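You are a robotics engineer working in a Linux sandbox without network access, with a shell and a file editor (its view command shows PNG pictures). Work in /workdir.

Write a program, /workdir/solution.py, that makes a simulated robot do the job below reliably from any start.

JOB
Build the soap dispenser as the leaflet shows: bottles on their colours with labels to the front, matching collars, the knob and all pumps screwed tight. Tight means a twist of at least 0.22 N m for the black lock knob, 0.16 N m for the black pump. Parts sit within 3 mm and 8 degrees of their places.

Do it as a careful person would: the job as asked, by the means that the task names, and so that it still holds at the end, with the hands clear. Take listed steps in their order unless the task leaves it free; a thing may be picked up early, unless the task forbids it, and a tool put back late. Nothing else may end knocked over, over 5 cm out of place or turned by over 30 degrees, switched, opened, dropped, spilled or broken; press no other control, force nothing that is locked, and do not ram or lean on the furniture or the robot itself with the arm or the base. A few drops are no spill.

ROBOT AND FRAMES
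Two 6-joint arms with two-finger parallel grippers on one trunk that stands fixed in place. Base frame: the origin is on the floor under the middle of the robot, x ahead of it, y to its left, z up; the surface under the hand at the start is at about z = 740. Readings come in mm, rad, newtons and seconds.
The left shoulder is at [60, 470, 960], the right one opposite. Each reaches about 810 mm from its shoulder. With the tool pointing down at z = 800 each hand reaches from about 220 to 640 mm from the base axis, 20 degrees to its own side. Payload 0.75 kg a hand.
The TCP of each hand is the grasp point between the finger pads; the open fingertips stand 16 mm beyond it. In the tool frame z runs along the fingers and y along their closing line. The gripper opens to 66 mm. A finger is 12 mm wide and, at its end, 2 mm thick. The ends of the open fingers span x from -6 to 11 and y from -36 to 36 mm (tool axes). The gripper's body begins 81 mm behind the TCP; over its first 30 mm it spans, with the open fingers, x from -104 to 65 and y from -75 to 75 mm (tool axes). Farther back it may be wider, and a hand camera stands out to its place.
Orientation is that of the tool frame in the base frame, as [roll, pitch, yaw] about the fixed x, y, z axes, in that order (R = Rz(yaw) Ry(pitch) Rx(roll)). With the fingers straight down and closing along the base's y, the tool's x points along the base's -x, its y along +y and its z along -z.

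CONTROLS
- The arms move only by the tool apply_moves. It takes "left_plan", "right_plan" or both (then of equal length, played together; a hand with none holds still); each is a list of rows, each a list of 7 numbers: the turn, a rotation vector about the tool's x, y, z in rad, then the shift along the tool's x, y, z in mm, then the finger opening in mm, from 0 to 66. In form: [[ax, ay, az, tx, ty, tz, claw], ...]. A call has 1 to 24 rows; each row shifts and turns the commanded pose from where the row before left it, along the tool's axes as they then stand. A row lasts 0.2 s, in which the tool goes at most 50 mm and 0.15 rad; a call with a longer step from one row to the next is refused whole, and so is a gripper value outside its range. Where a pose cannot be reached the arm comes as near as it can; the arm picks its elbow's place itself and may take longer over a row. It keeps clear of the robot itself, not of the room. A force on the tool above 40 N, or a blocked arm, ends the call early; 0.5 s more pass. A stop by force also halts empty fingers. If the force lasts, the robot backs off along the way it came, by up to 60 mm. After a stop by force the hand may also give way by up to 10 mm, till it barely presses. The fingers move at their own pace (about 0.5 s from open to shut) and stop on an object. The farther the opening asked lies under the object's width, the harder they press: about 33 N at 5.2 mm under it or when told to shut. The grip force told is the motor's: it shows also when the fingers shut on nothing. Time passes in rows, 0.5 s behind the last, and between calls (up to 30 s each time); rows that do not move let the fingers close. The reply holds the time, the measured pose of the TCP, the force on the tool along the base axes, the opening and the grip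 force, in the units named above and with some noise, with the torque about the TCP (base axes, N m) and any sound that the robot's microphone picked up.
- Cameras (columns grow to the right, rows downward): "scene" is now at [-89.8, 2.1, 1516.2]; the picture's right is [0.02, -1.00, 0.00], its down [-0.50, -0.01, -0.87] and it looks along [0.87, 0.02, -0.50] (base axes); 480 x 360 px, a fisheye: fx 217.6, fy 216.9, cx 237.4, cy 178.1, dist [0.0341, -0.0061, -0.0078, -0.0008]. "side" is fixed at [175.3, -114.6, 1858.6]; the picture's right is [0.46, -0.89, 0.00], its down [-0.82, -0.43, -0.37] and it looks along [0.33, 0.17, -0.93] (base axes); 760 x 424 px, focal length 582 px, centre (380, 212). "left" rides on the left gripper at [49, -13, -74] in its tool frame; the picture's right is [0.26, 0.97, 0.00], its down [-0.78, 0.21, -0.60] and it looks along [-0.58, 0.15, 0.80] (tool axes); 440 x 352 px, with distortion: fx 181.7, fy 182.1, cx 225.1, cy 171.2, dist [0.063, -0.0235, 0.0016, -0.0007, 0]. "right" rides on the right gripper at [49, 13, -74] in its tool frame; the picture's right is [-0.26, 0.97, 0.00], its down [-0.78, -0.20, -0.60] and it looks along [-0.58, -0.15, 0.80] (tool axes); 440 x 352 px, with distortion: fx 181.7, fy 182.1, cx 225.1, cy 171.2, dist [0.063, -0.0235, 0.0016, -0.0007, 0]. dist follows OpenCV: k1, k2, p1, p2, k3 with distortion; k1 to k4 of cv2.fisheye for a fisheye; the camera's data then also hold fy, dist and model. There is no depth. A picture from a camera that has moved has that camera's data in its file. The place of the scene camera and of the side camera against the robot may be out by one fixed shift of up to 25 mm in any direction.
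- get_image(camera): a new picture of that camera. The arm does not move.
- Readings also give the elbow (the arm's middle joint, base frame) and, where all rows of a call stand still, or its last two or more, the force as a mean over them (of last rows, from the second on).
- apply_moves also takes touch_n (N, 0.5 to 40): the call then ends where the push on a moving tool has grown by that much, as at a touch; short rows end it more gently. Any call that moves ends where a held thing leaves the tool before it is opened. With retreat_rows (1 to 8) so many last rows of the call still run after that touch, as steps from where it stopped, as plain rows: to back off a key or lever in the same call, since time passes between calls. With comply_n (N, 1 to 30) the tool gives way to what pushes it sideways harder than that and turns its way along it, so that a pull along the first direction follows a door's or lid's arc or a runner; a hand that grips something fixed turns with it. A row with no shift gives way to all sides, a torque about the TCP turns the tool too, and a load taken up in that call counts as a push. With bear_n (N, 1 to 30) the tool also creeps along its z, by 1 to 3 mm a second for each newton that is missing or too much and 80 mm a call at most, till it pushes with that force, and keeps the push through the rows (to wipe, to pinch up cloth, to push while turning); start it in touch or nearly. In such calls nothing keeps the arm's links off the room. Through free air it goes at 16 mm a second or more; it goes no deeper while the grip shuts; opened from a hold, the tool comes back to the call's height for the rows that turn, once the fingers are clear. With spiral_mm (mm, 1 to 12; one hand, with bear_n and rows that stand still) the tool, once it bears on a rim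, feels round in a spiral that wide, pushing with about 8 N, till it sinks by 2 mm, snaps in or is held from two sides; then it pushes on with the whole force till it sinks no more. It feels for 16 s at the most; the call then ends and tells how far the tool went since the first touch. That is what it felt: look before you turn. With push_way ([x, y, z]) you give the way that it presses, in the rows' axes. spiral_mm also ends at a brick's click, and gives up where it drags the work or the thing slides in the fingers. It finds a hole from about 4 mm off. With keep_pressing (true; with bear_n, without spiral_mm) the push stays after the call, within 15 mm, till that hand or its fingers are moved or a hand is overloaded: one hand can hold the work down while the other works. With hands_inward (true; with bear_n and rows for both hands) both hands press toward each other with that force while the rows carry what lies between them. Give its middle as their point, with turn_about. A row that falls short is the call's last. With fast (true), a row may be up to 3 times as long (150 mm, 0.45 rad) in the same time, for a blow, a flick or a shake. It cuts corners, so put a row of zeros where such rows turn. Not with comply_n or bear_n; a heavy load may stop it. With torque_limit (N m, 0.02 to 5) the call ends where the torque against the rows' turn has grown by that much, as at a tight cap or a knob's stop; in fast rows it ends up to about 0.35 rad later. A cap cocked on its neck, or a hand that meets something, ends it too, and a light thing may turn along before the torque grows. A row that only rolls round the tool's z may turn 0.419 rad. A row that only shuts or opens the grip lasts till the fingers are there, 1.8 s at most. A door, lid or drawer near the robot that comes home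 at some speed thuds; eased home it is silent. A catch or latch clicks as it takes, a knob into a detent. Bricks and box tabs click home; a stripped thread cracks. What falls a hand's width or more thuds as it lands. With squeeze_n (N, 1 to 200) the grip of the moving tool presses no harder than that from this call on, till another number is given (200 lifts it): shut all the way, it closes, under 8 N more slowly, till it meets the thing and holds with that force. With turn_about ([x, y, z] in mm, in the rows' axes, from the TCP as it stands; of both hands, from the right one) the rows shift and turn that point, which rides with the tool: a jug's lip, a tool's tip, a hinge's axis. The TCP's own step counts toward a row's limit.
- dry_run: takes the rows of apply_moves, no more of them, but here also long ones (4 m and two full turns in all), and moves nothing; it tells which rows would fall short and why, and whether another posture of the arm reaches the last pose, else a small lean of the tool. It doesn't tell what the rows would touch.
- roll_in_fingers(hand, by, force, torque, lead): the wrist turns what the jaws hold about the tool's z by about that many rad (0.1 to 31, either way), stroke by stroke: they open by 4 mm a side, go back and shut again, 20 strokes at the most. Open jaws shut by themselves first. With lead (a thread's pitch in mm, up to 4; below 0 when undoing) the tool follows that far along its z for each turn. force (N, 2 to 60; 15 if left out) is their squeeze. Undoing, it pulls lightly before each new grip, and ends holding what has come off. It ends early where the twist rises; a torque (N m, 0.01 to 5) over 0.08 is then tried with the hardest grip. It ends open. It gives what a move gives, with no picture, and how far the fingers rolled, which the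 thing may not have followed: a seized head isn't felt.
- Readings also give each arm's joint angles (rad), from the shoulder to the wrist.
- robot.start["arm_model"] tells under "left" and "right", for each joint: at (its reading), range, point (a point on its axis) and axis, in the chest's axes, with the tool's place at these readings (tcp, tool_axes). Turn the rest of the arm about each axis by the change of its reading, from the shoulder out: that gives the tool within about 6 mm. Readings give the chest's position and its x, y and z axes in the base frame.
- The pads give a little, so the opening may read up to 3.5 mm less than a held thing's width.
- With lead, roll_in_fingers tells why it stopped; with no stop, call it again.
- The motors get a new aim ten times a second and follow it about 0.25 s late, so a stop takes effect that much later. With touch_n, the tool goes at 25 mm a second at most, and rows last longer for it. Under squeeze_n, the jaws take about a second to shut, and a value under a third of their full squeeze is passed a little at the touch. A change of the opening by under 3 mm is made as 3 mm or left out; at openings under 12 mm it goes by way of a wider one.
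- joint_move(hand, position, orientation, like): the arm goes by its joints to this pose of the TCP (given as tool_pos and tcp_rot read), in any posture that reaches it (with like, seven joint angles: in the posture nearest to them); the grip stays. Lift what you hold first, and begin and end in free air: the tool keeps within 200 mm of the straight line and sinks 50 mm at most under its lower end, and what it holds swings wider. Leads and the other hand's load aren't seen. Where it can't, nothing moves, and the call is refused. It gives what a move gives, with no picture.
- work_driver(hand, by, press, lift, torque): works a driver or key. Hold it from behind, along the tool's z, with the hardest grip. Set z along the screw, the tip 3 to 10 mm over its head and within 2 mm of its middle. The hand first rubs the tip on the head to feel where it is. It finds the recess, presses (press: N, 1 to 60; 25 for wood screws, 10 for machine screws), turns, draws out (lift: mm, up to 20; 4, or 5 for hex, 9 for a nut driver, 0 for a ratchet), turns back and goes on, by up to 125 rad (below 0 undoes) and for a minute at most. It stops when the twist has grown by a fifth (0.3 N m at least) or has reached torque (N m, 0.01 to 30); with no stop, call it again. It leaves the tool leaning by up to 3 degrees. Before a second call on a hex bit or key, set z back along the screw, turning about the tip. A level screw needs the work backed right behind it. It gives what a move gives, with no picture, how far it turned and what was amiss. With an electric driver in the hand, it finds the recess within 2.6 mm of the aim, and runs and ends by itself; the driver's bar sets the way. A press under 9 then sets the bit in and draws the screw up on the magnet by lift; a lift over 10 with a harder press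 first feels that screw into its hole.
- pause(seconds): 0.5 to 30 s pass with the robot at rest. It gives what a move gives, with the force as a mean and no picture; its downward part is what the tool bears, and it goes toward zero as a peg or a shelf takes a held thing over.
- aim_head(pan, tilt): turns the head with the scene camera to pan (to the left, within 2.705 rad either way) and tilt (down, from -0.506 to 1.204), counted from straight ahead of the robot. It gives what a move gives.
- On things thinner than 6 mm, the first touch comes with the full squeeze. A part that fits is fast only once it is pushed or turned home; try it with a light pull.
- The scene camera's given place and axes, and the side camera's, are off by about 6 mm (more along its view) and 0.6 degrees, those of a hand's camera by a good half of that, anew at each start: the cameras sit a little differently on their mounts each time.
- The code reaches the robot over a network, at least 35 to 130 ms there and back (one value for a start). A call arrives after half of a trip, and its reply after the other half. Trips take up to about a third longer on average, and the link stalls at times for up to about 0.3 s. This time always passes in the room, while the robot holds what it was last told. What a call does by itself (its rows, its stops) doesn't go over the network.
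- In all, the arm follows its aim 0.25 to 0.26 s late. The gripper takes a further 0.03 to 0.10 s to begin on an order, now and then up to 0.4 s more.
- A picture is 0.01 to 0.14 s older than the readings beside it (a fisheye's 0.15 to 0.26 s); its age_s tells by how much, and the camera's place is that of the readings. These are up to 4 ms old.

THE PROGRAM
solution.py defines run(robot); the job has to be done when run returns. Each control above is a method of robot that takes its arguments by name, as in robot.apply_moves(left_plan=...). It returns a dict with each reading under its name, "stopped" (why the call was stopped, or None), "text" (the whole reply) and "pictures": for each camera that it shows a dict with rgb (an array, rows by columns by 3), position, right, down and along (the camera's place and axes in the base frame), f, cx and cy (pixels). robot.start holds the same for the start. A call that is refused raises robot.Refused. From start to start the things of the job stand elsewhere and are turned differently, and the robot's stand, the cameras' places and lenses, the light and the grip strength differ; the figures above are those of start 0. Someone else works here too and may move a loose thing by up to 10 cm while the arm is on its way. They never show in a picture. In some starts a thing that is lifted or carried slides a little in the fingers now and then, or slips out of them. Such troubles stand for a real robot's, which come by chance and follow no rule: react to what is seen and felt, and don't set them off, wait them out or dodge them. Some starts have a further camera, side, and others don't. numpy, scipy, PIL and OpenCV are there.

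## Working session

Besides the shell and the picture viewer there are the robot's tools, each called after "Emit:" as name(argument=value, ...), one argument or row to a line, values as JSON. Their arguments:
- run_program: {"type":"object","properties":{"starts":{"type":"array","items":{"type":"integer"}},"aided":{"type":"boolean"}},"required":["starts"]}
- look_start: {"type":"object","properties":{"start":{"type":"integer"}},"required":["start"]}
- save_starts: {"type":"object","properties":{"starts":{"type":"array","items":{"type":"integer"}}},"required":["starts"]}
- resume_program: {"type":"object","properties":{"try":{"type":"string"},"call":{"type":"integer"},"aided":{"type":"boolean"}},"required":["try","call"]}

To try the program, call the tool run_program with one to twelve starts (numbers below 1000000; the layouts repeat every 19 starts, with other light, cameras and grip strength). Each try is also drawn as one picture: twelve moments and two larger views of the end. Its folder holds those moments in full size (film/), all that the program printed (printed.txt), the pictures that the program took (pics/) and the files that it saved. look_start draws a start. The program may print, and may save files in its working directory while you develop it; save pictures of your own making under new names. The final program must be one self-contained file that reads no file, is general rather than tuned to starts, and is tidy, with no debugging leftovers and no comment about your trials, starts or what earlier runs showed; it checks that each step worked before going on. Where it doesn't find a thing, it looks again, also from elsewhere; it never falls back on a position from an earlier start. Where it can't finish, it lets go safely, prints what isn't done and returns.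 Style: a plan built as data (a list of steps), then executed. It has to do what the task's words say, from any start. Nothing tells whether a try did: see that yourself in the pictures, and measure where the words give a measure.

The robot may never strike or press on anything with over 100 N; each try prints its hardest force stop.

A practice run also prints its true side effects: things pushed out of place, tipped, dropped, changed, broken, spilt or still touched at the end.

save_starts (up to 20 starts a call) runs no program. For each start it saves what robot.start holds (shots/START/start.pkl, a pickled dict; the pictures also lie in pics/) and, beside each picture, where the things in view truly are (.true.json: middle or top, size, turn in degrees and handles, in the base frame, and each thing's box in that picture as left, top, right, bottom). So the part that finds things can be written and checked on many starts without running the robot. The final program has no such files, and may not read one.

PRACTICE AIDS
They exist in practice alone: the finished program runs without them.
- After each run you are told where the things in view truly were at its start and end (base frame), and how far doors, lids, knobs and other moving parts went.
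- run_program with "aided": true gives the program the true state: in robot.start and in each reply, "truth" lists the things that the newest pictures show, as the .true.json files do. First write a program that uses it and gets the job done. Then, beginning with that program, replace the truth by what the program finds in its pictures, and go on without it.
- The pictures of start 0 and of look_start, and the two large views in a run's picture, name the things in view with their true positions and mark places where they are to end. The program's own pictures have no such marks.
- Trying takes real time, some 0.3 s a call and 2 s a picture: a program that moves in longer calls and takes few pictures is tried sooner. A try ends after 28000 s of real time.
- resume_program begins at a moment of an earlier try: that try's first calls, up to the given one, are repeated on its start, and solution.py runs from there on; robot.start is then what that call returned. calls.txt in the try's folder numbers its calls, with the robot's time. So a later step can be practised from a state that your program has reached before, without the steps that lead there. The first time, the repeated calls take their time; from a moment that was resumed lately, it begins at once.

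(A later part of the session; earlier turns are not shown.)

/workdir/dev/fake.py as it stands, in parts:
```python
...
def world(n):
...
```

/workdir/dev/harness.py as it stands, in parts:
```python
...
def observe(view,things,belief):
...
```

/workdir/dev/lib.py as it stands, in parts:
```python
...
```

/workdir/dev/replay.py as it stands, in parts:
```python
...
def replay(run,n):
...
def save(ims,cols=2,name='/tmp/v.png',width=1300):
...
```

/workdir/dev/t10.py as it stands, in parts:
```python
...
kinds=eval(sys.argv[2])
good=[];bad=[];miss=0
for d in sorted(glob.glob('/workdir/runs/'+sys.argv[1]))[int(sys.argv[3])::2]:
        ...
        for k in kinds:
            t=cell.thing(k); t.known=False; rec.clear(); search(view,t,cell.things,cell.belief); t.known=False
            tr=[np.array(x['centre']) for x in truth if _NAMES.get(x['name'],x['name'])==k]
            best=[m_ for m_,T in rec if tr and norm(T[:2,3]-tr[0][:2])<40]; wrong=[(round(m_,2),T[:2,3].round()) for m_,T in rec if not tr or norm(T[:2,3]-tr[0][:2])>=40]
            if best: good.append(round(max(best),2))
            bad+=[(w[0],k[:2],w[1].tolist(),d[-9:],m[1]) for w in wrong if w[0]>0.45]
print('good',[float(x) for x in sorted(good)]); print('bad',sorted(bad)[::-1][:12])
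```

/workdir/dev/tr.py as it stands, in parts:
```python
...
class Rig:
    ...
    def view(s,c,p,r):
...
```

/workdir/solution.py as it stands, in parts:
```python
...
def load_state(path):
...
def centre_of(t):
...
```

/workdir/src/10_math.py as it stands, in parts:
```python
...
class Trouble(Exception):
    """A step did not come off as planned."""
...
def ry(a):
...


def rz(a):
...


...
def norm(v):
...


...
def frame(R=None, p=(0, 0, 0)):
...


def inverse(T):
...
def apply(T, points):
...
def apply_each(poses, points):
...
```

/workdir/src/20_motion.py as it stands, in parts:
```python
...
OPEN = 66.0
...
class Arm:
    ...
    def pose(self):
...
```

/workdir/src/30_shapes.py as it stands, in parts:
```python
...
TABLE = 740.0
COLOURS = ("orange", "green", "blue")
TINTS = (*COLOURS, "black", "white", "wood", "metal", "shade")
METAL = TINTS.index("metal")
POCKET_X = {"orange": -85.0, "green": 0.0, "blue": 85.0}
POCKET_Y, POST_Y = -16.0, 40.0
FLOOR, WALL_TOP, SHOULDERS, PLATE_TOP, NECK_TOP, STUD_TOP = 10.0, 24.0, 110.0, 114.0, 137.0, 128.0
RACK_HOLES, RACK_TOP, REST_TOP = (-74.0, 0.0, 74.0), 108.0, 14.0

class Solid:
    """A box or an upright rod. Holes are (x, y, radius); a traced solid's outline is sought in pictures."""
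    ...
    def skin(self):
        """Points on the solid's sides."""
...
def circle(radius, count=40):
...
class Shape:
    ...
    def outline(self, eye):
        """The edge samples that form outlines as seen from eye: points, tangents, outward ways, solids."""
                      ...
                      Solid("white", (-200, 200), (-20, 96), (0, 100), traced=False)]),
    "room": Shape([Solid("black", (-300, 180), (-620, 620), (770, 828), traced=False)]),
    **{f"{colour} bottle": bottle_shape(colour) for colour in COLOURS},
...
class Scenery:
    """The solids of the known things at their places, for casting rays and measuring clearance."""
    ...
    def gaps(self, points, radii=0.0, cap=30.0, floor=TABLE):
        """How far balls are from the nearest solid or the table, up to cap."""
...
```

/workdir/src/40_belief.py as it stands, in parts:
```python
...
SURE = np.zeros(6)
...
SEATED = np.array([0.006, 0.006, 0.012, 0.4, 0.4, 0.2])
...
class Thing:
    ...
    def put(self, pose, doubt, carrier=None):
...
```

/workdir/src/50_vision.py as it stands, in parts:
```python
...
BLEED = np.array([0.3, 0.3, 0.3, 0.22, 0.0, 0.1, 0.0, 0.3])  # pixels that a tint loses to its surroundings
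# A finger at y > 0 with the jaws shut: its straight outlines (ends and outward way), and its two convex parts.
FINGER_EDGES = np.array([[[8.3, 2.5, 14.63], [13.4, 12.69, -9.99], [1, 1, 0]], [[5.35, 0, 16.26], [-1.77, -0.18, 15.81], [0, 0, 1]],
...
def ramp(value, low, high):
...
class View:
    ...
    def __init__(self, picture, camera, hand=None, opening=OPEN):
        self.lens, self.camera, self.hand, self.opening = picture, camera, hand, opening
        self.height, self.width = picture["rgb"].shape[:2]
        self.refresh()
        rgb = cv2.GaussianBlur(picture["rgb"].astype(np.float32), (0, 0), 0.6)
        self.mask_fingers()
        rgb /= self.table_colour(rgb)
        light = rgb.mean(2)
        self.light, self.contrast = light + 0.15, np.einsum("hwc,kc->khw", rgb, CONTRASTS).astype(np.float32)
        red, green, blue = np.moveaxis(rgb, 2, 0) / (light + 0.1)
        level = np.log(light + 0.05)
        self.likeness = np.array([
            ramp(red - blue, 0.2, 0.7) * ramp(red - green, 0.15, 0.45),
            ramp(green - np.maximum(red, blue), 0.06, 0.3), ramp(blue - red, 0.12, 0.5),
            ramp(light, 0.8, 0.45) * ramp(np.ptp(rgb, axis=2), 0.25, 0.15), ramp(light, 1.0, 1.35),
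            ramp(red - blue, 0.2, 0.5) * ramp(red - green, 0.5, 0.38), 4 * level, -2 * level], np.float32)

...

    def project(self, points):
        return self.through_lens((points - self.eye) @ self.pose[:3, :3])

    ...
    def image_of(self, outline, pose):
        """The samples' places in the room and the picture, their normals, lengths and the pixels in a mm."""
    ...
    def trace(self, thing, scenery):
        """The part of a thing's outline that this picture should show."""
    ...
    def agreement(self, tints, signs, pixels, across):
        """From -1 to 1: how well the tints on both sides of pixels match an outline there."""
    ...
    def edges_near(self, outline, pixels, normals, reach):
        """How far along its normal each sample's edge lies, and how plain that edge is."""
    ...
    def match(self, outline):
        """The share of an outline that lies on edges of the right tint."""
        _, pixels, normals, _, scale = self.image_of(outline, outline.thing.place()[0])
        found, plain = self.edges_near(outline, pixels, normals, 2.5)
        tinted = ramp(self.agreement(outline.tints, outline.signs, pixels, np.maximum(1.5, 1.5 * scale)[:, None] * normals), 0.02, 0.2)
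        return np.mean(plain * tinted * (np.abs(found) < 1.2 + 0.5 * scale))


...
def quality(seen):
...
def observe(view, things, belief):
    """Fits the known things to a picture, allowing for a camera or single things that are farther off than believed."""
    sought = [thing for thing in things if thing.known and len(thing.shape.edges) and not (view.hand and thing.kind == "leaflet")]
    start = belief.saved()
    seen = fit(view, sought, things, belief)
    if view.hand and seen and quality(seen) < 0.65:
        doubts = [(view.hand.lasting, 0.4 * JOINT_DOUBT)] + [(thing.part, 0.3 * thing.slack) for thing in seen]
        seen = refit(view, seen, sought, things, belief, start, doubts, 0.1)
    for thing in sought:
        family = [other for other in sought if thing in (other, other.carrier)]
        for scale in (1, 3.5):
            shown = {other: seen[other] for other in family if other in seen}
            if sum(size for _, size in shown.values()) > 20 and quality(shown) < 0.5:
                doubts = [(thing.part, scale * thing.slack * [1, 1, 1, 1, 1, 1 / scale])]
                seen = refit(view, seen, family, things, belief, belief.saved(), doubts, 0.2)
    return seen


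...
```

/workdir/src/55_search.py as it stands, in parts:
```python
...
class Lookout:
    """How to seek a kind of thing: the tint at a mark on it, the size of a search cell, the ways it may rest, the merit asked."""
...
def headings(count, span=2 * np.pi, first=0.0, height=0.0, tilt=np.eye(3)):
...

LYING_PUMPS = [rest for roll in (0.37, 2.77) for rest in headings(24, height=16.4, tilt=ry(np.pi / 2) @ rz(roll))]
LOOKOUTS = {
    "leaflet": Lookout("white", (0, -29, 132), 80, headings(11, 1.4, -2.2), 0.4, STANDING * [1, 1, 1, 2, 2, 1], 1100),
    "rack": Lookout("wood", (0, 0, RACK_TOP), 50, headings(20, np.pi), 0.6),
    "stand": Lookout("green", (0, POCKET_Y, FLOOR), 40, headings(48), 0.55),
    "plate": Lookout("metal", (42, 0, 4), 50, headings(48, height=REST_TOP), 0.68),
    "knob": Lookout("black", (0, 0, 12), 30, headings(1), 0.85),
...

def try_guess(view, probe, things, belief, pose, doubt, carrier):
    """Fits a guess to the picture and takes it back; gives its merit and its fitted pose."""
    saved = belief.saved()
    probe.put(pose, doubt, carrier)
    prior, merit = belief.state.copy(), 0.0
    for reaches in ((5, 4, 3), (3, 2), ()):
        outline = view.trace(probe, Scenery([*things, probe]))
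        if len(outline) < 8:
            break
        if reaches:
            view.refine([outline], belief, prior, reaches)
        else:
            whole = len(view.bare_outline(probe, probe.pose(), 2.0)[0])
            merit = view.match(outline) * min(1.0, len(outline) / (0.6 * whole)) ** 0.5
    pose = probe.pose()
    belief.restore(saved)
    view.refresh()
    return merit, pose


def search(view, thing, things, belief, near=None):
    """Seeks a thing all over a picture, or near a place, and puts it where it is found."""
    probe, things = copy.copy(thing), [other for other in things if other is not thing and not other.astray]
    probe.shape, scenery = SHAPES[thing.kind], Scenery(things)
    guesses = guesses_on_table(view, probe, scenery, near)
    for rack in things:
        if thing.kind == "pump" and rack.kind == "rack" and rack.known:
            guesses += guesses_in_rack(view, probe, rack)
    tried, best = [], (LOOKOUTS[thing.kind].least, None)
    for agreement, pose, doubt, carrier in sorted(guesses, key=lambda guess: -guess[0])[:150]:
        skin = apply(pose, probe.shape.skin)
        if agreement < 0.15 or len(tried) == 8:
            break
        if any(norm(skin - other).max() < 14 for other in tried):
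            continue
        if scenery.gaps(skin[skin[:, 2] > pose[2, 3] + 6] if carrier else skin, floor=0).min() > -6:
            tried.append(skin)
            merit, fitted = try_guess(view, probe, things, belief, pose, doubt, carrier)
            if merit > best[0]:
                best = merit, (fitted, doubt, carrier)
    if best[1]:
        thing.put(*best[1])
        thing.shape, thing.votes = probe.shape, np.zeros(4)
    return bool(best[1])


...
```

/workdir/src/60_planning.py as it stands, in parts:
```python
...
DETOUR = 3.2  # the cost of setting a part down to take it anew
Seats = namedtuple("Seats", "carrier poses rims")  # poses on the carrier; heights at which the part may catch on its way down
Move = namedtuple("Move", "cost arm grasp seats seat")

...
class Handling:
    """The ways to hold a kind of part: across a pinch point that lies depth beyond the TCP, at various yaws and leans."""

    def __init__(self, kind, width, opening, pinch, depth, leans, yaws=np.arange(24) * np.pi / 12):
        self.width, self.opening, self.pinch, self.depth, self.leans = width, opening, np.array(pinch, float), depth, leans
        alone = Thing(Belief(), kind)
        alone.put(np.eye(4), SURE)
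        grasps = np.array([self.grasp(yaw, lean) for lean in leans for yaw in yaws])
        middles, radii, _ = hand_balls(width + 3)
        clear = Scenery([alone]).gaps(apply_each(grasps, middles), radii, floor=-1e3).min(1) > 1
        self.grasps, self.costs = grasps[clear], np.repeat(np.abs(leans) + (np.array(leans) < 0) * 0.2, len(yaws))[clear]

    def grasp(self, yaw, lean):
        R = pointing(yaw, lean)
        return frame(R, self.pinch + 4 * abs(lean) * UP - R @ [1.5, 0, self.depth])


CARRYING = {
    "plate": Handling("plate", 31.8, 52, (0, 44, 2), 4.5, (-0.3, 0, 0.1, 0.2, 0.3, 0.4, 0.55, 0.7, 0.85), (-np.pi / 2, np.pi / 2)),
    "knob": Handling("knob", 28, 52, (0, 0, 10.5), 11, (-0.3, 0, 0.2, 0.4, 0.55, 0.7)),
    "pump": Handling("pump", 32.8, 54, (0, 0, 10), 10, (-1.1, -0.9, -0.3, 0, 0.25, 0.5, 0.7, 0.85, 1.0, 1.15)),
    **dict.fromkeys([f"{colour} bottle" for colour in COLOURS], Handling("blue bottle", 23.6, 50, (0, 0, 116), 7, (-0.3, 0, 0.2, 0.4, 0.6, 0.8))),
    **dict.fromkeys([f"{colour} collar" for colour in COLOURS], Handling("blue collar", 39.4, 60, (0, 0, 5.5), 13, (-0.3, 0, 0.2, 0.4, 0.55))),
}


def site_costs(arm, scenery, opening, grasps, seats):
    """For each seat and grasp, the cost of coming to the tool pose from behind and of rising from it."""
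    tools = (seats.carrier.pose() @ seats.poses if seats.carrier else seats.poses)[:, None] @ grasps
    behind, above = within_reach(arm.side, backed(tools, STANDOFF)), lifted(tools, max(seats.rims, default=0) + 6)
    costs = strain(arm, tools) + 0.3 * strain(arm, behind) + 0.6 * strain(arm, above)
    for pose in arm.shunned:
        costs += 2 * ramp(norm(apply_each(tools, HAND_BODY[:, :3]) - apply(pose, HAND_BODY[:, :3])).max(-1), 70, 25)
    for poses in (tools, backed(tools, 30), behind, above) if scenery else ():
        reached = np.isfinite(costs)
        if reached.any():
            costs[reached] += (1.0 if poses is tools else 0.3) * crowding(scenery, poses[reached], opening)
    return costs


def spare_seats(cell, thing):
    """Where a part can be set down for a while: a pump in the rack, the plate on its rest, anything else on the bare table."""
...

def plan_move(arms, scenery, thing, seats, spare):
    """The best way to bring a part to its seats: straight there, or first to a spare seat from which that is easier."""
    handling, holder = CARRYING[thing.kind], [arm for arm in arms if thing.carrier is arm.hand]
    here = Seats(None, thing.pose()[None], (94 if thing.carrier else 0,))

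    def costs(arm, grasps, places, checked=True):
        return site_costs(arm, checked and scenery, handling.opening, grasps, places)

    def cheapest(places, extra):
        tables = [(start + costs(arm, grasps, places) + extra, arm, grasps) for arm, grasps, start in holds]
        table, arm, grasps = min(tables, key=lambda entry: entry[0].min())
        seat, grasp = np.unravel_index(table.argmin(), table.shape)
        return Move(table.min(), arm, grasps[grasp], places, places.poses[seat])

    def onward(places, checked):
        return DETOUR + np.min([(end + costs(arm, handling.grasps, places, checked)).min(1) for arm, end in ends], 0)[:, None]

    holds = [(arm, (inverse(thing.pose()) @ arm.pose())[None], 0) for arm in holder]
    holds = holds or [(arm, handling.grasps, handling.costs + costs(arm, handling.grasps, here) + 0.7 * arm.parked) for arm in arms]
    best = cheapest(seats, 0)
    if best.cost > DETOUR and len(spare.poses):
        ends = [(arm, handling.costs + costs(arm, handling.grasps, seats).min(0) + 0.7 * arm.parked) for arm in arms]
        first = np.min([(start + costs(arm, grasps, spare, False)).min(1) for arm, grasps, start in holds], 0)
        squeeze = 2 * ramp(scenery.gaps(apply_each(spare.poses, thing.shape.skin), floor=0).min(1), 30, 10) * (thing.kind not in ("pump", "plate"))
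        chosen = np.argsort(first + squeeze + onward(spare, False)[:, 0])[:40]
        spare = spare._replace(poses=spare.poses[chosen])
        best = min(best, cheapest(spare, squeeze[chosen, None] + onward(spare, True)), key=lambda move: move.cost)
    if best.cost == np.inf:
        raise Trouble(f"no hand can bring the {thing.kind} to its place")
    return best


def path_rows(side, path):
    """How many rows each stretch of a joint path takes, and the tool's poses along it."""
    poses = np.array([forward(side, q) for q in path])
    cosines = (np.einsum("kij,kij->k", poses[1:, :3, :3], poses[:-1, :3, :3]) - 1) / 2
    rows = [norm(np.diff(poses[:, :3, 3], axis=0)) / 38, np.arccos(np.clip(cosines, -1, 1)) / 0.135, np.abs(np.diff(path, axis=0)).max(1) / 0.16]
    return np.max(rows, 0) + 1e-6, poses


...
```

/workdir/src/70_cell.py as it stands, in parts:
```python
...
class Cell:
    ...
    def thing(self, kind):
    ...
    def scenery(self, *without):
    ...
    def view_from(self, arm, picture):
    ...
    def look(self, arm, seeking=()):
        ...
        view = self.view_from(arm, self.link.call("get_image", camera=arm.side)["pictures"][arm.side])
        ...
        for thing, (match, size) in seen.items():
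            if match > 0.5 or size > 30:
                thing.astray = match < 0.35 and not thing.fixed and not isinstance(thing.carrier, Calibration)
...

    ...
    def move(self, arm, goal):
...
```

View /tmp/v.png

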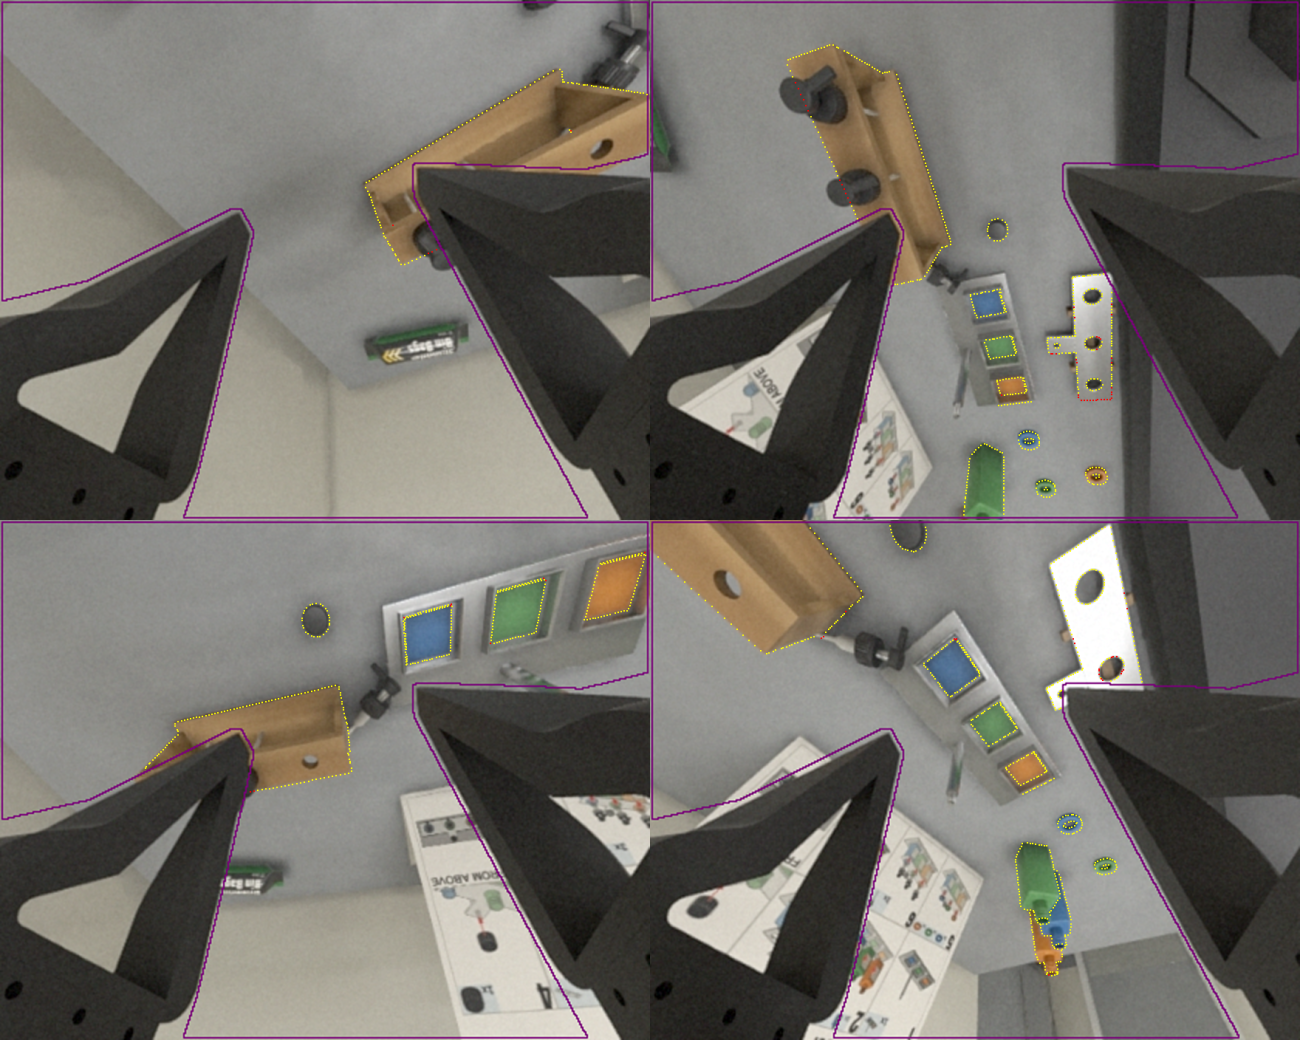

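```bash
cd /workdir/dev; cat > t12.py <<'E'
from replay import *; from replay import _NAMES; import replay as R_
g=vars(R_); TG=try_guess; rec=[]
def tg(view,probe,things,belief,pose,doubt,carrier):
    r=TG(view,probe,things,belief,pose,doubt,carrier); rec.append((*r,doubt,carrier)); return r
g['try_guess']=tg
ims=[]
for a in sys.argv[1:]:
    run,n=a.split(':'); cell,cam,pic,truth,seek=replay(run,int(n)); arm=cell.arms[cam]
    for t in cell.things:
        if t.kind=='pump': t.known=False
    v=cell.view_from(arm,pic); observe(v,cell.things,cell.belief); t=cell.thing('pump'); rec.clear(); t0=time.time(); search(v,t,cell.things,cell.belief)
    print(a,f'{time.time()-t0:.1f}s',[(round(float(m),2),T[:3,3].round().tolist()) for m,T,_,_ in rec])
    for m,T,d,c in sorted(rec,key=lambda r:-r[0])[:2]:
        t.put(T,d,c); px=v.project(apply(t.pose(),t.shape.skin)); c=(px.max(0)+px.min(0))/2; r=max(np.ptp(px,axis=0).max()*0.65,20)
        z=300/(2*r); M=np.array([[z,0,150-z*c[0]],[0,z,150-z*c[1]]]); b=cv2.warpAffine(v.lens['rgb'],M,(300,300),flags=cv2.INTER_CUBIC)
        o=v.trace(t,Scenery(cell.things))
        if len(o):
          _,p,nrm,_,sc=v.image_of(o,t.pose()); f,pl=v.edges_near(o,p,nrm,2.5); ti=ramp(v.agreement(o.tints,o.signs,p,np.maximum(1.5,1.5*sc)[:,None]*nrm),.02,.2)
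          for q,ff,pp,s,tt in zip(p,f,pl,sc,ti): cv2.circle(b,tuple((M@np.r_[q,1]).round().astype(int)),2,(255,0,0) if abs(ff)>=1.2+.5*s else (0,0,255) if pp<.6 else (255,0,255) if tt<.6 else (255,255,0),-1)
        cv2.putText(b,f'{m:.2f}',(5,20),0,0.6,(255,255,0)); ims.append(b)
save(ims,4)
E
python3 t12.py 029_start46:8 029_start46:10 029_start46:12 029_start46:25
```

```text
029_start46:8 4.0s [(0.62, [458.0, -402.0, 849.0]), (0.58, [458.0, -402.0, 848.0]), (0.65, [458.0, -402.0, 848.0]), (0.56, [458.0, -402.0, 848.0]), (0.56, [458.0, -402.0, 848.0]), (0.61, [458.0, -402.0, 848.0]), (0.57, [458.0, -402.0, 848.0]), (0.58, [460.0, -474.0, 848.0])]
029_start46:10 3.8s [(0.44, [787.0, -526.0, 757.0]), (0.4, [783.0, -526.0, 757.0]), (0.32, [717.0, -562.0, 759.0]), (0.32, [717.0, -557.0, 758.0]), (0.26, [719.0, -557.0, 756.0]), (0.31, [770.0, -594.0, 758.0]), (0.41, [780.0, -557.0, 758.0]), (0.21, [459.0, -404.0, 847.0])]
029_start46:12 3.9s [(0.28, [206.0, -213.0, 756.0]), (0.29, [354.0, -202.0, 757.0]), (0.25, [354.0, -216.0, 758.0]), (0.27, [354.0, -217.0, 757.0]), (0.36, [350.0, -83.0, 757.0]), (0.21, [209.0, -181.0, 757.0]), (0.53, [696.0, 665.0, 754.0]), (0.28, [206.0, -213.0, 755.0])]
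029_start46:25 1.5s [(0.49, [779.0, -554.0, 758.0]), (0.44, [781.0, -554.0, 757.0]), (0.36, [796.0, -511.0, 756.0]), (0.42, [785.0, -520.0, 758.0]), (0.32, [784.0, -575.0, 757.0]), (0.27, [787.0, -509.0, 757.0]), (0.27, [782.0, -545.0, 756.0]), (0.18, [771.0, -492.0, 757.0])]
```

View /tmp/v.png

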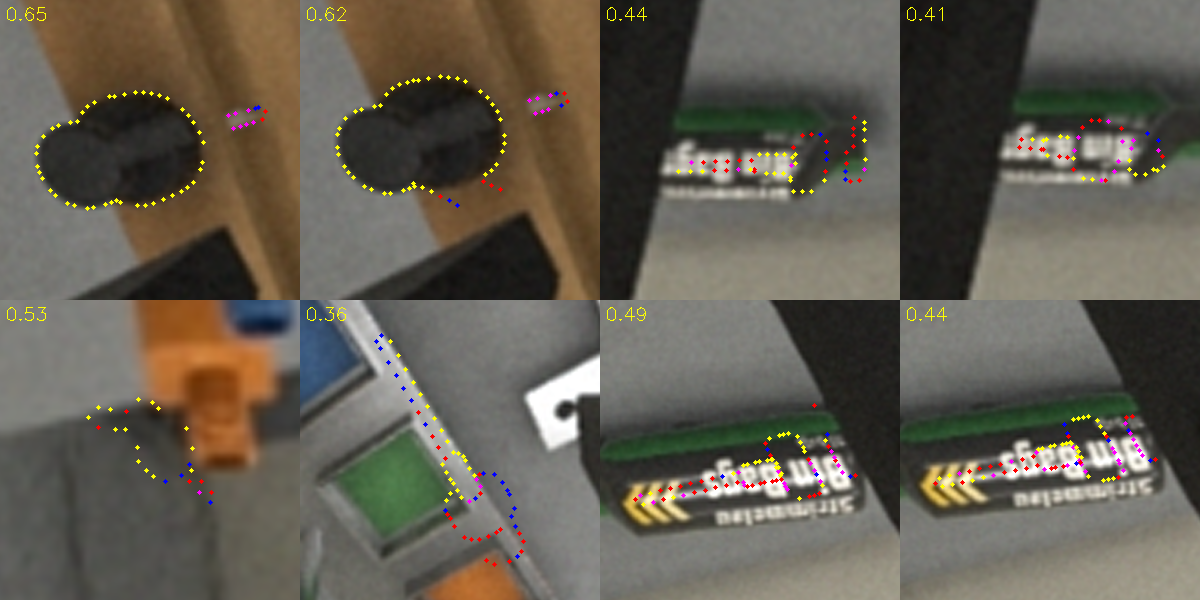

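```bash
cd /workdir; python3 - <<'E'
def sub(p,*pairs):
    s=open(p).read()
    for a,b in pairs:
        assert s.count(a)==1,(p,a,s.count(a)); s=s.replace(a,b)
    open(p,'w').write(s)
open('dev/ed.py','w').write('''def sub(p,*pairs):
    p='/workdir/src/'+p if '/' not in p else p
    s=open(p).read()
    for a,b in pairs:
        assert s.count(a)==1,(p,a,s.count(a)); s=s.replace(a,b)
    open(p,'w').write(s)
''')
sub('src/55_search.py',
("LYING_PUMPS = [rest for roll in (0.37, 2.77) for rest in headings(24, height=16.4, tilt=ry(np.pi / 2) @ rz(roll))]",
 "LYING_PUMPS = [rest for roll in (0.37, 2.77) for rest in headings(24, height=16.4, tilt=ry(1.53) @ rz(roll))]"),
("merit = view.match(outline) * min(1.0, len(outline) / (0.6 * whole)) ** 0.5","merit = view.match(outline) * min(1.0, len(outline) / min(0.6 * whole, 70)) ** 0.5"),
("floor=0).min() > -6:","floor=0).min() > -12:"))
sub('src/50_vision.py',
("        return np.mean(plain * tinted * (np.abs(found) < 1.2 + 0.5 * scale))","        return np.average(plain * tinted * (np.abs(found) < 1.2 + 0.5 * scale), weights=TELLING[outline.tints])"),
("# A finger at y > 0","TELLING = np.array([1, 1, 1, 1, 0.4, 1, 1, 1])  # white parts look grey in the shade\nNEAR = 450.0  # a thing farther from the camera is not judged by its match\n# A finger at y > 0"),
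("            if sum(size for _, size in shown.values()) > 20 and quality(shown) < 0.5:","            if view.is_near(thing) and sum(size for _, size in shown.values()) > 20 and quality(shown) < 0.5:"),
("    def project(self, points):","    def is_near(self, thing):\n        return norm(thing.pose()[:3, 3] - self.eye) < NEAR\n\n    def project(self, points):"))
sub('src/70_cell.py',("            if match > 0.5 or size > 30:","            if match > 0.5 or size > 30 and view.is_near(thing):"))
E
cd dev; python3 t12.py 029_start46:8 029_start46:10 029_start46:12 029_start38:8
```

```text
029_start46:8 3.9s [(0.75, [458.0, -402.0, 849.0]), (0.69, [458.0, -402.0, 848.0]), (0.81, [458.0, -402.0, 848.0]), (0.68, [458.0, -402.0, 848.0]), (0.66, [458.0, -402.0, 848.0]), (0.73, [458.0, -402.0, 848.0]), (0.67, [458.0, -402.0, 848.0]), (0.75, [460.0, -474.0, 848.0])]
029_start46:10 4.0s [(0.37, [773.0, -596.0, 757.0]), (0.35, [782.0, -525.0, 757.0]), (0.44, [790.0, -527.0, 756.0]), (0.35, [783.0, -525.0, 757.0]), (0.3, [715.0, -556.0, 758.0]), (0.33, [718.0, -557.0, 757.0]), (0.35, [782.0, -545.0, 756.0]), (0.32, [459.0, -404.0, 847.0])]
029_start46:12 3.8s [(0.22, [353.0, -197.0, 758.0]), (0.24, [207.0, -213.0, 757.0]), (0.57, [697.0, 659.0, 752.0]), (0.28, [350.0, -90.0, 756.0]), (0.44, [695.0, 654.0, 753.0]), (0.64, [694.0, 654.0, 753.0]), (0.71, [454.0, -261.0, 758.0]), (0.2, [207.0, -213.0, 758.0])]
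029_start38:8 4.1s [(0.81, [597.0, -454.0, 756.0]), (0.62, [595.0, -454.0, 757.0]), (0.79, [499.0, -199.0, 757.0]), (0.77, [499.0, -199.0, 757.0]), (0.61, [500.0, -199.0, 756.0]), (0.6, [500.0, -198.0, 757.0]), (0.34, [201.0, -214.0, 757.0]), (0.47, [577.0, -449.0, 756.0])]
```

View /tmp/v.png

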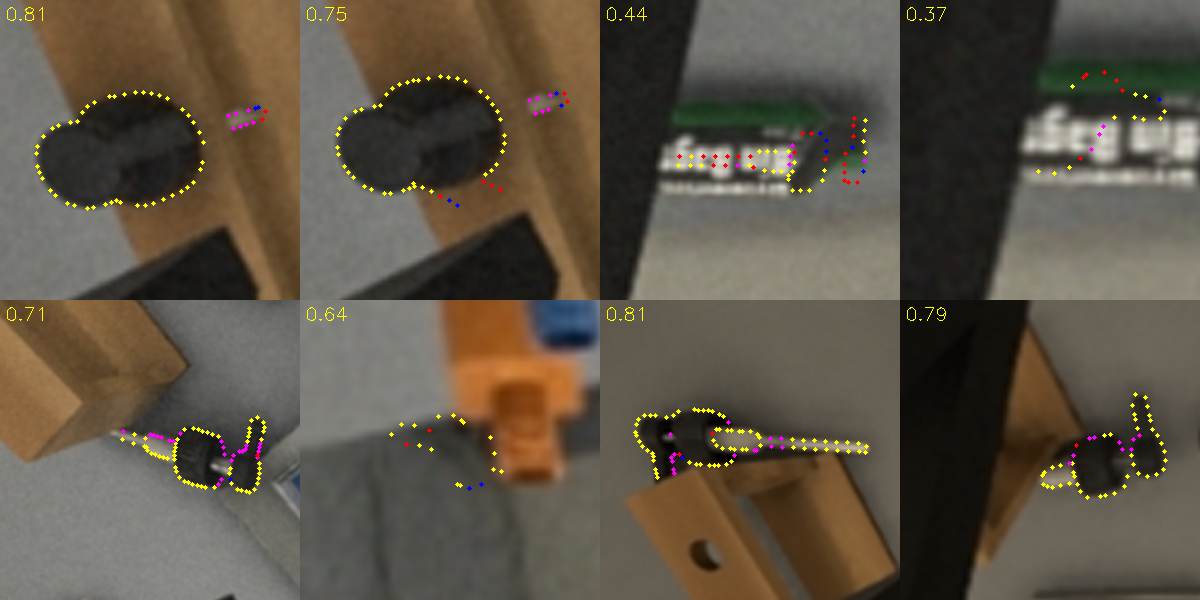

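```bash
cd /workdir/dev; python3 - <<'E'
from ed import sub
sub('55_search.py',("len(outline) / min(0.6 * whole, 70))","len(outline) / np.clip(0.6 * whole, 22, 70))"),
('''        if agreement < 0.15 or len(tried) == 8:
            break
        if any(norm(skin - other).max() < 14 for other in tried):
            continue''','''        if agreement < 0.15 or len(tried) == 10:
            break
        if any(norm(skin - other).max() < 14 for other in tried) or sum(norm(skin - other).min() < 60 for other in tried) > 3:
            continue'''),("[:150]:","[:300]:"))
sub('50_vision.py',("ramp(light, 0.8, 0.45)","ramp(light, 0.85, 0.3)"))
s=open('t10.py').read()
s=s.replace("t=cell.thing(k); t.known=False;","""t=cell.thing(k)
            for o in cell.things:
                if o.kind==k: o.known=False
           """)
s=s.replace("""best=[m_ for m_,T in rec if tr and norm(T[:2,3]-tr[0][:2])<40]; wrong=[(round(m_,2),T[:2,3].round()) for m_,T in rec if not tr or norm(T[:2,3]-tr[0][:2])>=40]
            if best: good.append(round(max(best),2))""","""def C(T): t.put(T,SURE); t.known=False; return centre_of(t)
            wrong=[(round(m_,2),T[:2,3].round()) for m_,T in rec if all(norm(C(T)-x)>30 for x in tr)]
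            for x in tr:
                best=[m_ for m_,T in rec if norm(C(T)-x)<=30]
                if best: good.append(round(max(best),2)); per.setdefault((d[-2:],k,tuple(x)),[]).append(round(float(max(best)),2))""")
s=s.replace("good=[];","per={};good=[];").replace("print('good',[float(x) for x in sorted(good)]);","[print(k[0],k[1],int(k[2][2]),v) for k,v in per.items()];")
open('t10.py','w').write(s)
E
for i in 0 1; do timeout 570 python3 t10.py '029_*' "['pump','knob']" $i > /tmp/o$i.txt 2>&1 & done; wait; cat /tmp/o0.txt /tmp/o1.txt | sed 's/np.float64//g' | awk '{if($1==p) printf " | %s", substr($0,4); else printf "\n%s",$0; p=$1}' | cut -c1-600
```

```text
38 pump 758 [0.76, 0.74] | pump 754 [0.93, 0.83, 0.93, 0.75] | knob 749 [0.93, 1.0, 1.0, 0.9] | pump 823 [0.8, 0.54, 0.78]
41 pump 754 [0.96, 0.7, 0.86, 0.78] | knob 749 [1.0, 0.98, 1.0, 0.64, 0.85] | pump 823 [0.0, 0.78, 0.74] | pump 823 [0.83, 0.67]
44 pump 823 [0.0, 0.75, 0.77, 0.58] | pump 754 [0.93, 0.88, 0.9, 0.7] | pump 823 [0.82, 0.62, 0.79] | knob 749 [0.95, 0.77, 0.67, 0.8]
47 pump 754 [0.86, 0.93] | pump 823 [0.42, 0.79, 0.72] | knob 749 [0.92, 1.0, 0.88, 0.83] | pump 823 [0.8, 0.68, 0.81]
50 pump 754 [0.5, 0.99, 0.92, 0.51, 0.83, 0.97] | pump 823 [0.54, 0.79, 0.69, 0.7] | knob 749 [0.95, 0.67, 1.0, 0.71, 0.77, 1.0] | pump 823 [0.81, 0.84, 0.71, 0.65]
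53 pump 754 [0.82, 0.78, 0.96, 0.93, 0.86, 0.92] | pump 823 [0.78, 0.8] | pump 823 [0.83] | knob 749 [0.9, 0.77, 1.0, 0.77, 0.9]
bad [((0.84), 'pu', [607.0, -446.0], '9_start38', '6'), ((0.82), 'kn', [336.0, -80.0], '9_start38', '23'), ((0.81), 'kn', [346.0, -67.0], '9_start38', '10'), ((0.8), 'kn', [220.0, -95.0], '9_start47', '21'), ((0.77), 'kn', [283.0, -16.0], '9_start44', '21'), ((0.77), 'kn', [221.0, 13.0], '9_start47', '12'), ((0.76), 'kn', [434.0, -288.0], '9_start53', '8'), ((0.76), 'kn', [261.0, -98.0], '9_start44', '21'), ((0.71), 'kn', [391.0, 296.0], '9_start38', '21'), ((0.69), 'pu', [548.0, -322.0], '9_start38', '10'), ((0.69), 'kn', [492.0, -196.0], '9_start38', '8'), ((0.68), 'kn', [298.0, -103.0], '9_
39 pump 823 [0.78, 0.72, 0.0, 0.79] | pump 754 [0.96, 0.31, 0.86] | knob 749 [1.0, 1.0, 1.0, 0.64, 0.77, 1.0] | pump 823 [0.8, 0.79, 0.7, 0.0, 0.75]
43 pump 754 [0.96, 0.74] | pump 823 [0.36, 0.77, 0.81, 0.0] | pump 823 [0.84, 0.67, 0.6, 0.0] | knob 749 [0.95, 0.99, 0.83, 0.67, 0.8, 1.0]
46 pump 823 [0.58, 0.76, 0.72] | knob 749 [0.63, 0.95, 1.0, 1.0, 0.64, 1.0] | pump 749 [0.68, 0.91, 0.57] | pump 823 [0.76, 0.42, 0.56]
49 pump 823 [0.52, 0.61, 0.62, 0.62, 0.0, 0.69, 0.7, 0.69] | pump 754 [1.0, 0.79, 0.67, 0.67, 0.96, 0.99, 0.85, 0.92] | knob 749 [1.0, 1.0, 1.0, 0.88, 1.0] | pump 823 [0.49]
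52 pump 823 [0.43, 0.76, 0.72, 0.0, 0.7] | pump 754 [0.95, 0.91, 0.77] | knob 749 [0.86, 0.93, 1.0, 0.67, 0.74, 0.8] | pump 823 [0.84, 0.79, 0.66]
55 pump 754 [0.9, 0.98, 0.97, 0.71, 0.62] | pump 823 [0.61, 0.69, 0.72, 0.59] | knob 749 [0.9, 0.0, 1.0, 0.67, 0.9] | pump 823 [0.73, 0.91, 0.52]
bad [((0.86), 'kn', [276.0, -251.0], '9_start49', '12'), ((0.8), 'kn', [284.0, -145.0], '9_start43', '21'), ((0.79), 'pu', [519.0, -443.0], '9_start55', '6'), ((0.78), 'pu', [574.0, -342.0], '9_start43', '15'), ((0.75), 'kn', [451.0, -254.0], '9_start46', '6'), ((0.74), 'kn', [329.0, -47.0], '9_start43', '21'), ((0.73), 'kn', [291.0, -5.0], '9_start52', '21'), ((0.71), 'kn', [518.0, -443.0], '9_start55', '6'), ((0.71), 'kn', [504.0, 303.0], '9_start52', '19'), ((0.71), 'kn', [298.0, 80.0], '9_start52', '21'), ((0.71), 'kn', [250.0, -261.0], '9_start39', '21'), ((0.7), 'kn', [334.0, 103.0], '9_
```

```bash
cd /workdir/dev; python3 - <<'E'
from ed import sub
sub('55_search.py',("len(outline) / np.clip(0.6 * whole, 22, 70))","len(outline) / np.clip(0.6 * whole, 22, 45 if carrier else 70))"),
('Lookout("metal", (42, 0, 4),','Lookout("metal", (22, 0, 4),'),
("        if scenery.gaps(skin[skin[:, 2] > pose[2, 3] + 6] if carrier else skin, floor=0).min() > -12:",
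 "        if carrier or scenery.gaps(skin, floor=0).min() > -12 and scenery.gaps(apply(pose, [LOOKOUTS[thing.kind].mark]), floor=0)[0] > 8:"))
E
cat > t13.py <<'E'
from replay import *
import glob
def plot(cell,size=330,sc=0.95):
    im=np.full((size,size,3),235,np.uint8); c=cell.thing('rack').pose()[:3,3]
    ly=[t for t in cell.things if t.kind=='pump' and t.carrier is None]; c=np.mean([c]+[t.pose()[:3,3] for t in ly]*3,0)
    P=lambda p:(int(size/2+(c[1]-p[1])*sc),int(size/2-(p[0]-c[0])*sc))
    for t in cell.things:
        if not t.known or t.kind=='room': continue
        for s in t.shape.solids:
            if s.half.min()<0.5: continue
            h=cv2.convexHull(np.array([P(p) for p in apply(t.pose(),s.skin())]))
            cv2.polylines(im,[h],True,{'pump':(0,0,0),'rack':(160,100,0),'knob':(200,0,0)}.get(t.kind,(0,0,200)),1)
    return im
ims=[]
for f in sorted(glob.glob('/workdir/runs/029*/snaps/world.pk')):
    cell,_,_=load_state(f); im=plot(cell); n=int(f.split('start')[1][:2])%19; cv2.putText(im,str(n),(5,20),0,0.6,(0,0,0)); ims.append(im)
save(ims,4,width=1320)
E
python3 t13.py
```

```text
(no output)
```

View /tmp/v.png

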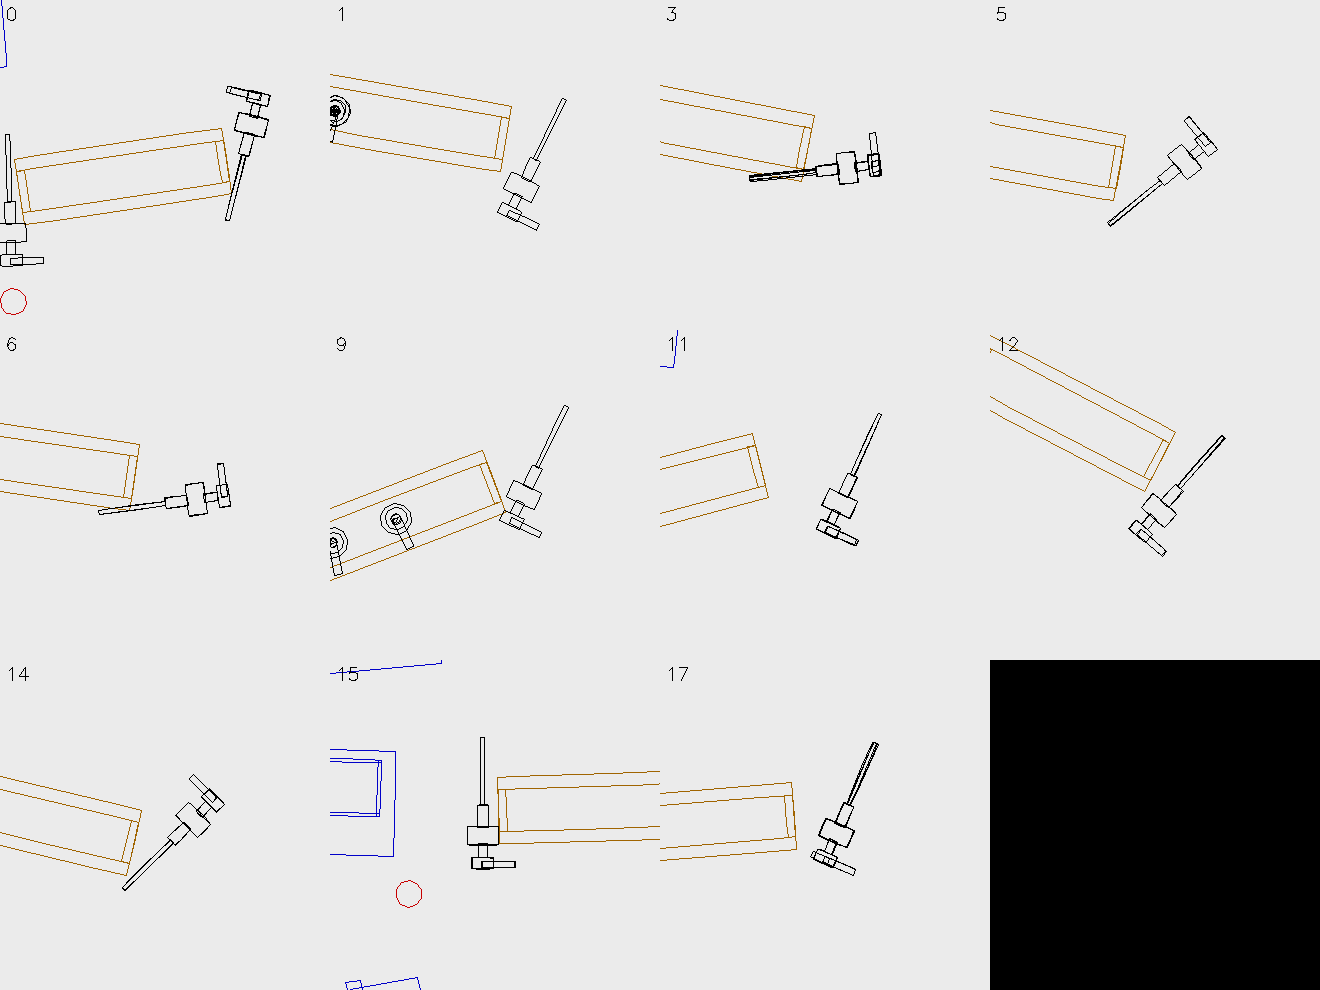

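```bash
cd /workdir/dev; python3 - <<'E'
from ed import sub
sub('55_search.py',
("        if carrier or scenery.gaps(skin, floor=0).min() > -12 and scenery.gaps(apply(pose, [LOOKOUTS[thing.kind].mark]), floor=0)[0] > 8:",
 "        if scenery.gaps(apply(pose, [LOOKOUTS[thing.kind].mark]), floor=0)[0] > 8 and scenery.gaps(skin, floor=0).min() > -12:"))
sub('60_planning.py',
('Move = namedtuple("Move", "cost arm grasp seats seat")','Move = namedtuple("Move", "cost arm handling grasp seats seat")'),
('''    """The ways to hold a kind of part: across a pinch point that lies depth beyond the TCP, at various yaws and leans."""

    def __init__(self, kind, width, opening, pinch, depth, leans, yaws=np.arange(24) * np.pi / 12):''',
'''    """A way to hold a part: across a pinch point that lies depth beyond the TCP, at various yaws and leans."""

    def __init__(self, kind, width, opening, pinch, depth, leans, yaws=np.arange(24) * np.pi / 12, cost=0.0):'''),
("        self.grasps, self.costs = grasps[clear], np.repeat(np.abs(leans) + (np.array(leans) < 0) * 0.2, len(yaws))[clear]",
 "        self.grasps, self.costs = grasps[clear], np.repeat(cost + np.abs(leans) + (np.array(leans) < 0) * 0.2, len(yaws))[clear]"),
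)
s=open('/workdir/src/60_planning.py').read()
a=s.index('CARRYING = {'); b=s.index('def site_costs')
s=s[:a]+'''CARRYING = {
    "plate": [Handling("plate", 31.8, 52, (0, 43, 2), 4.5, (-0.3, 0, 0.1, 0.2, 0.3, 0.4, 0.55, 0.7, 0.85), (-np.pi / 2, np.pi / 2)),
              *(Handling("plate", 53.4, OPEN, (x, 0, 2), 6, (0, 0.15, 0.3, 0.45, 0.6), (0, np.pi), 1.5) for x in (-35, 35))],
    "knob": [Handling("knob", 28, 52, (0, 0, 10.5), 11, (-0.3, 0, 0.2, 0.4, 0.55, 0.7))],
    "pump": [Handling("pump", 32.8, 54, (0, 0, 10), 10, (-1.1, -0.9, -0.3, 0, 0.25, 0.5, 0.7, 0.85, 1.0, 1.15)),
             Handling("pump", 45.5, 62, (0, -11.25, 35), 13, (-1.15, -1.0, -0.85, 0.7, 0.85, 1.0, 1.15), (0, np.pi), 2.0)],
    **dict.fromkeys(BOTTLES, [Handling("blue bottle", 23.6, 50, (0, 0, 116), 7, (-0.3, 0, 0.2, 0.4, 0.6, 0.8))]),
    **dict.fromkeys(COLLARS, [Handling("blue collar", 39.4, 60, (0, 0, 5.5), 13, (-0.3, 0, 0.2, 0.4, 0.55))]),
}


'''+s[b:]
a=s.index('def plan_move'); b=s.index('def path_rows')
s=s[:a]+'''def plan_move(arms, scenery, thing, seats, spare):
    """The best way to bring a part to its seats: straight there, or first to a spare seat from which that is easier."""
    def costs(arm, handling, grasps, places, checked=True):
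        return site_costs(arm, checked and scenery, handling.opening, grasps, places)

    def holds_at(places):
        """Arms and grasps that serve at one of the places, with their costs."""
        options = [(arm, handling, handling.costs + costs(arm, handling, handling.grasps, places).min(0) + 0.7 * arm.parked)
                   for arm in arms for handling in CARRYING[thing.kind]]
        least = min(cost.min() for _, _, cost in options) + 2 * DETOUR
        return [(arm, handling, handling.grasps[cost < least], cost[cost < least]) for arm, handling, cost in options if cost.min() < least]

    def least_costs(holds, places, checked):
        return np.min([(cost + costs(arm, handling, grasps, places, checked)).min(1) for arm, handling, grasps, cost in holds], 0)

    def cheapest(places, extra):
        tables = [(cost + costs(arm, handling, grasps, places) + extra, arm, handling, grasps) for arm, handling, grasps, cost in starts]
        table, arm, handling, grasps = min(tables, key=lambda entry: entry[0].min())
        seat, grasp = np.unravel_index(table.argmin(), table.shape)
        return Move(table.min(), arm, handling, grasps[grasp], places, places.poses[seat])

    starts = [(arm, thing.handling, (inverse(thing.pose()) @ arm.pose())[None], 0) for arm in arms if thing.carrier is arm.hand]
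    starts = starts or holds_at(Seats(None, thing.pose()[None], (94 if thing.carrier else 0,)))
    if not starts:
        raise Trouble(f"no hand can get at the {thing.kind}")
    best = cheapest(seats, 0)
    ends = best.cost > DETOUR and len(spare.poses) and holds_at(seats)
    if ends:
        poses = spare.carrier.pose() @ spare.poses if spare.carrier else spare.poses
        squeeze = 2 * ramp(scenery.gaps(apply_each(poses, thing.shape.skin), floor=0).min(1), 30, 10) * (not spare.carrier)
        chosen = np.argsort(least_costs(starts, spare, False) + squeeze + least_costs(ends, spare, False))[:30]
        spare = spare._replace(poses=spare.poses[chosen])
        best = min(best, cheapest(spare, (DETOUR + squeeze[chosen] + least_costs(ends, spare, True))[:, None]), key=lambda move: move.cost)
    if best.cost == np.inf:
        raise Trouble(f"no hand can bring the {thing.kind} to its place")
    return best


'''+s[b:]
open('/workdir/src/60_planning.py','w').write(s)
sub('30_shapes.py',('TINTS = (*COLOURS,','BOTTLES, COLLARS = ([f"{colour} {part}" for colour in COLOURS] for part in ("bottle", "collar"))\nTINTS = (*COLOURS,'),
('RACK_HOLES, RACK_TOP, REST_TOP','PLATFORM_EDGE = 180.0\nRACK_HOLES, RACK_TOP, REST_TOP'),
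('(-300, 180), (-620, 620), (770, 828), traced=False)]),','(-300, PLATFORM_EDGE), (-620, 620), (770, 828), traced=False)]),\n    "wall": Shape([Solid(None, (-300, 1000), (0, 200), (TABLE, 1600), traced=False)]),'))
E
cat > t14.py <<'E'
from replay import *
import glob
def built(cell,upto=3):
    st=cell.thing('stand')
    for c in COLOURS:
        cell.thing(c+' bottle').put(st.pose()@frame(p=(POCKET_X[c],POCKET_Y,FLOOR)),SEATED,st)
        if upto>0: cell.thing(c+' collar').put(st.pose()@frame(p=(POCKET_X[c],POCKET_Y,PLATE_TOP)),SEATED,st)
    if upto>0:
        cell.thing('plate').put(st.pose()@frame(p=(0,POCKET_Y,SHOULDERS)),SEATED,st); cell.thing('knob').put(st.pose()@frame(p=(0,POST_Y,PLATE_TOP)),SEATED,st)
    return st
for f in sorted(glob.glob('/workdir/runs/029*/snaps/world.pk')):
    cell,_,_=load_state(f); n=int(f.split('start')[1][:2])%19; st=built(cell); arms=list(cell.arms.values()); out=[]
    ly=[]
    for t in cell.things:
        if t.kind=='pump' and t.carrier is None:
            if any(norm(t.pose()[:3,3]-o.pose()[:3,3])<20 for o in ly): t.known=False
            else: ly.append(t)
    for t in ly:
        sc=cell.scenery(t); here=Seats(None,t.pose()[None],(0,))
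        picks=[(site_costs(cell.arms['right'],sc,h.opening,h.grasps,here)[0]+h.costs) for h in CARRYING['pump']]
        c=min(COLOURS,key=lambda c:apply(st.pose(),(POCKET_X[c],0,0))[1])
        seats=Seats(st,np.array([frame(rz(y),(POCKET_X[c],POCKET_Y,NECK_TOP-8)) for y in np.arange(12)*np.pi/6]),(102,31,8)); t0=time.time()
        try: m=plan_move(arms,sc,t,seats,spare_seats(cell,t)); s=f"{m.cost:.1f} H{CARRYING['pump'].index(m.handling)} lean {np.arccos(-m.grasp[2,2]):.2f} {'' if m.seats is seats else 'via'}"
        except Trouble as e: s=str(e)
        out.append(f"pick {[round(float(p.min()),1) for p in picks]} -> {s} {time.time()-t0:.1f}s")
    print(n,' | '.join(out))
E
python3 t14.py
```

```text
0 pick [inf, inf] -> no hand can get at the pump 0.0s | pick [1.1, inf] -> 1.1 H0 lean 1.00  0.0s
1 pick [2.9, 15.8] -> 2.9 H0 lean 1.00  0.0s
3 pick [1.0, 6.4] -> 1.0 H0 lean 1.00  0.0s
5 pick [1.7, inf] -> 1.7 H0 lean 1.15  0.0s
6 pick [1.0, inf] -> 1.0 H0 lean 1.00  0.0s
9 pick [inf, inf] -> no hand can get at the pump 0.0s
11 pick [4.4, 14.3] -> 4.4 H0 lean 1.00  1.1s
12 pick [1.4, 6.6] -> 1.4 H0 lean 0.90  0.0s
14 pick [1.2, inf] -> 1.3 H0 lean 1.15  0.0s
15 pick [1.5, inf] -> 1.5 H0 lean 1.00  0.0s
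17 pick [inf, inf] -> no hand can get at the pump 0.0s
```

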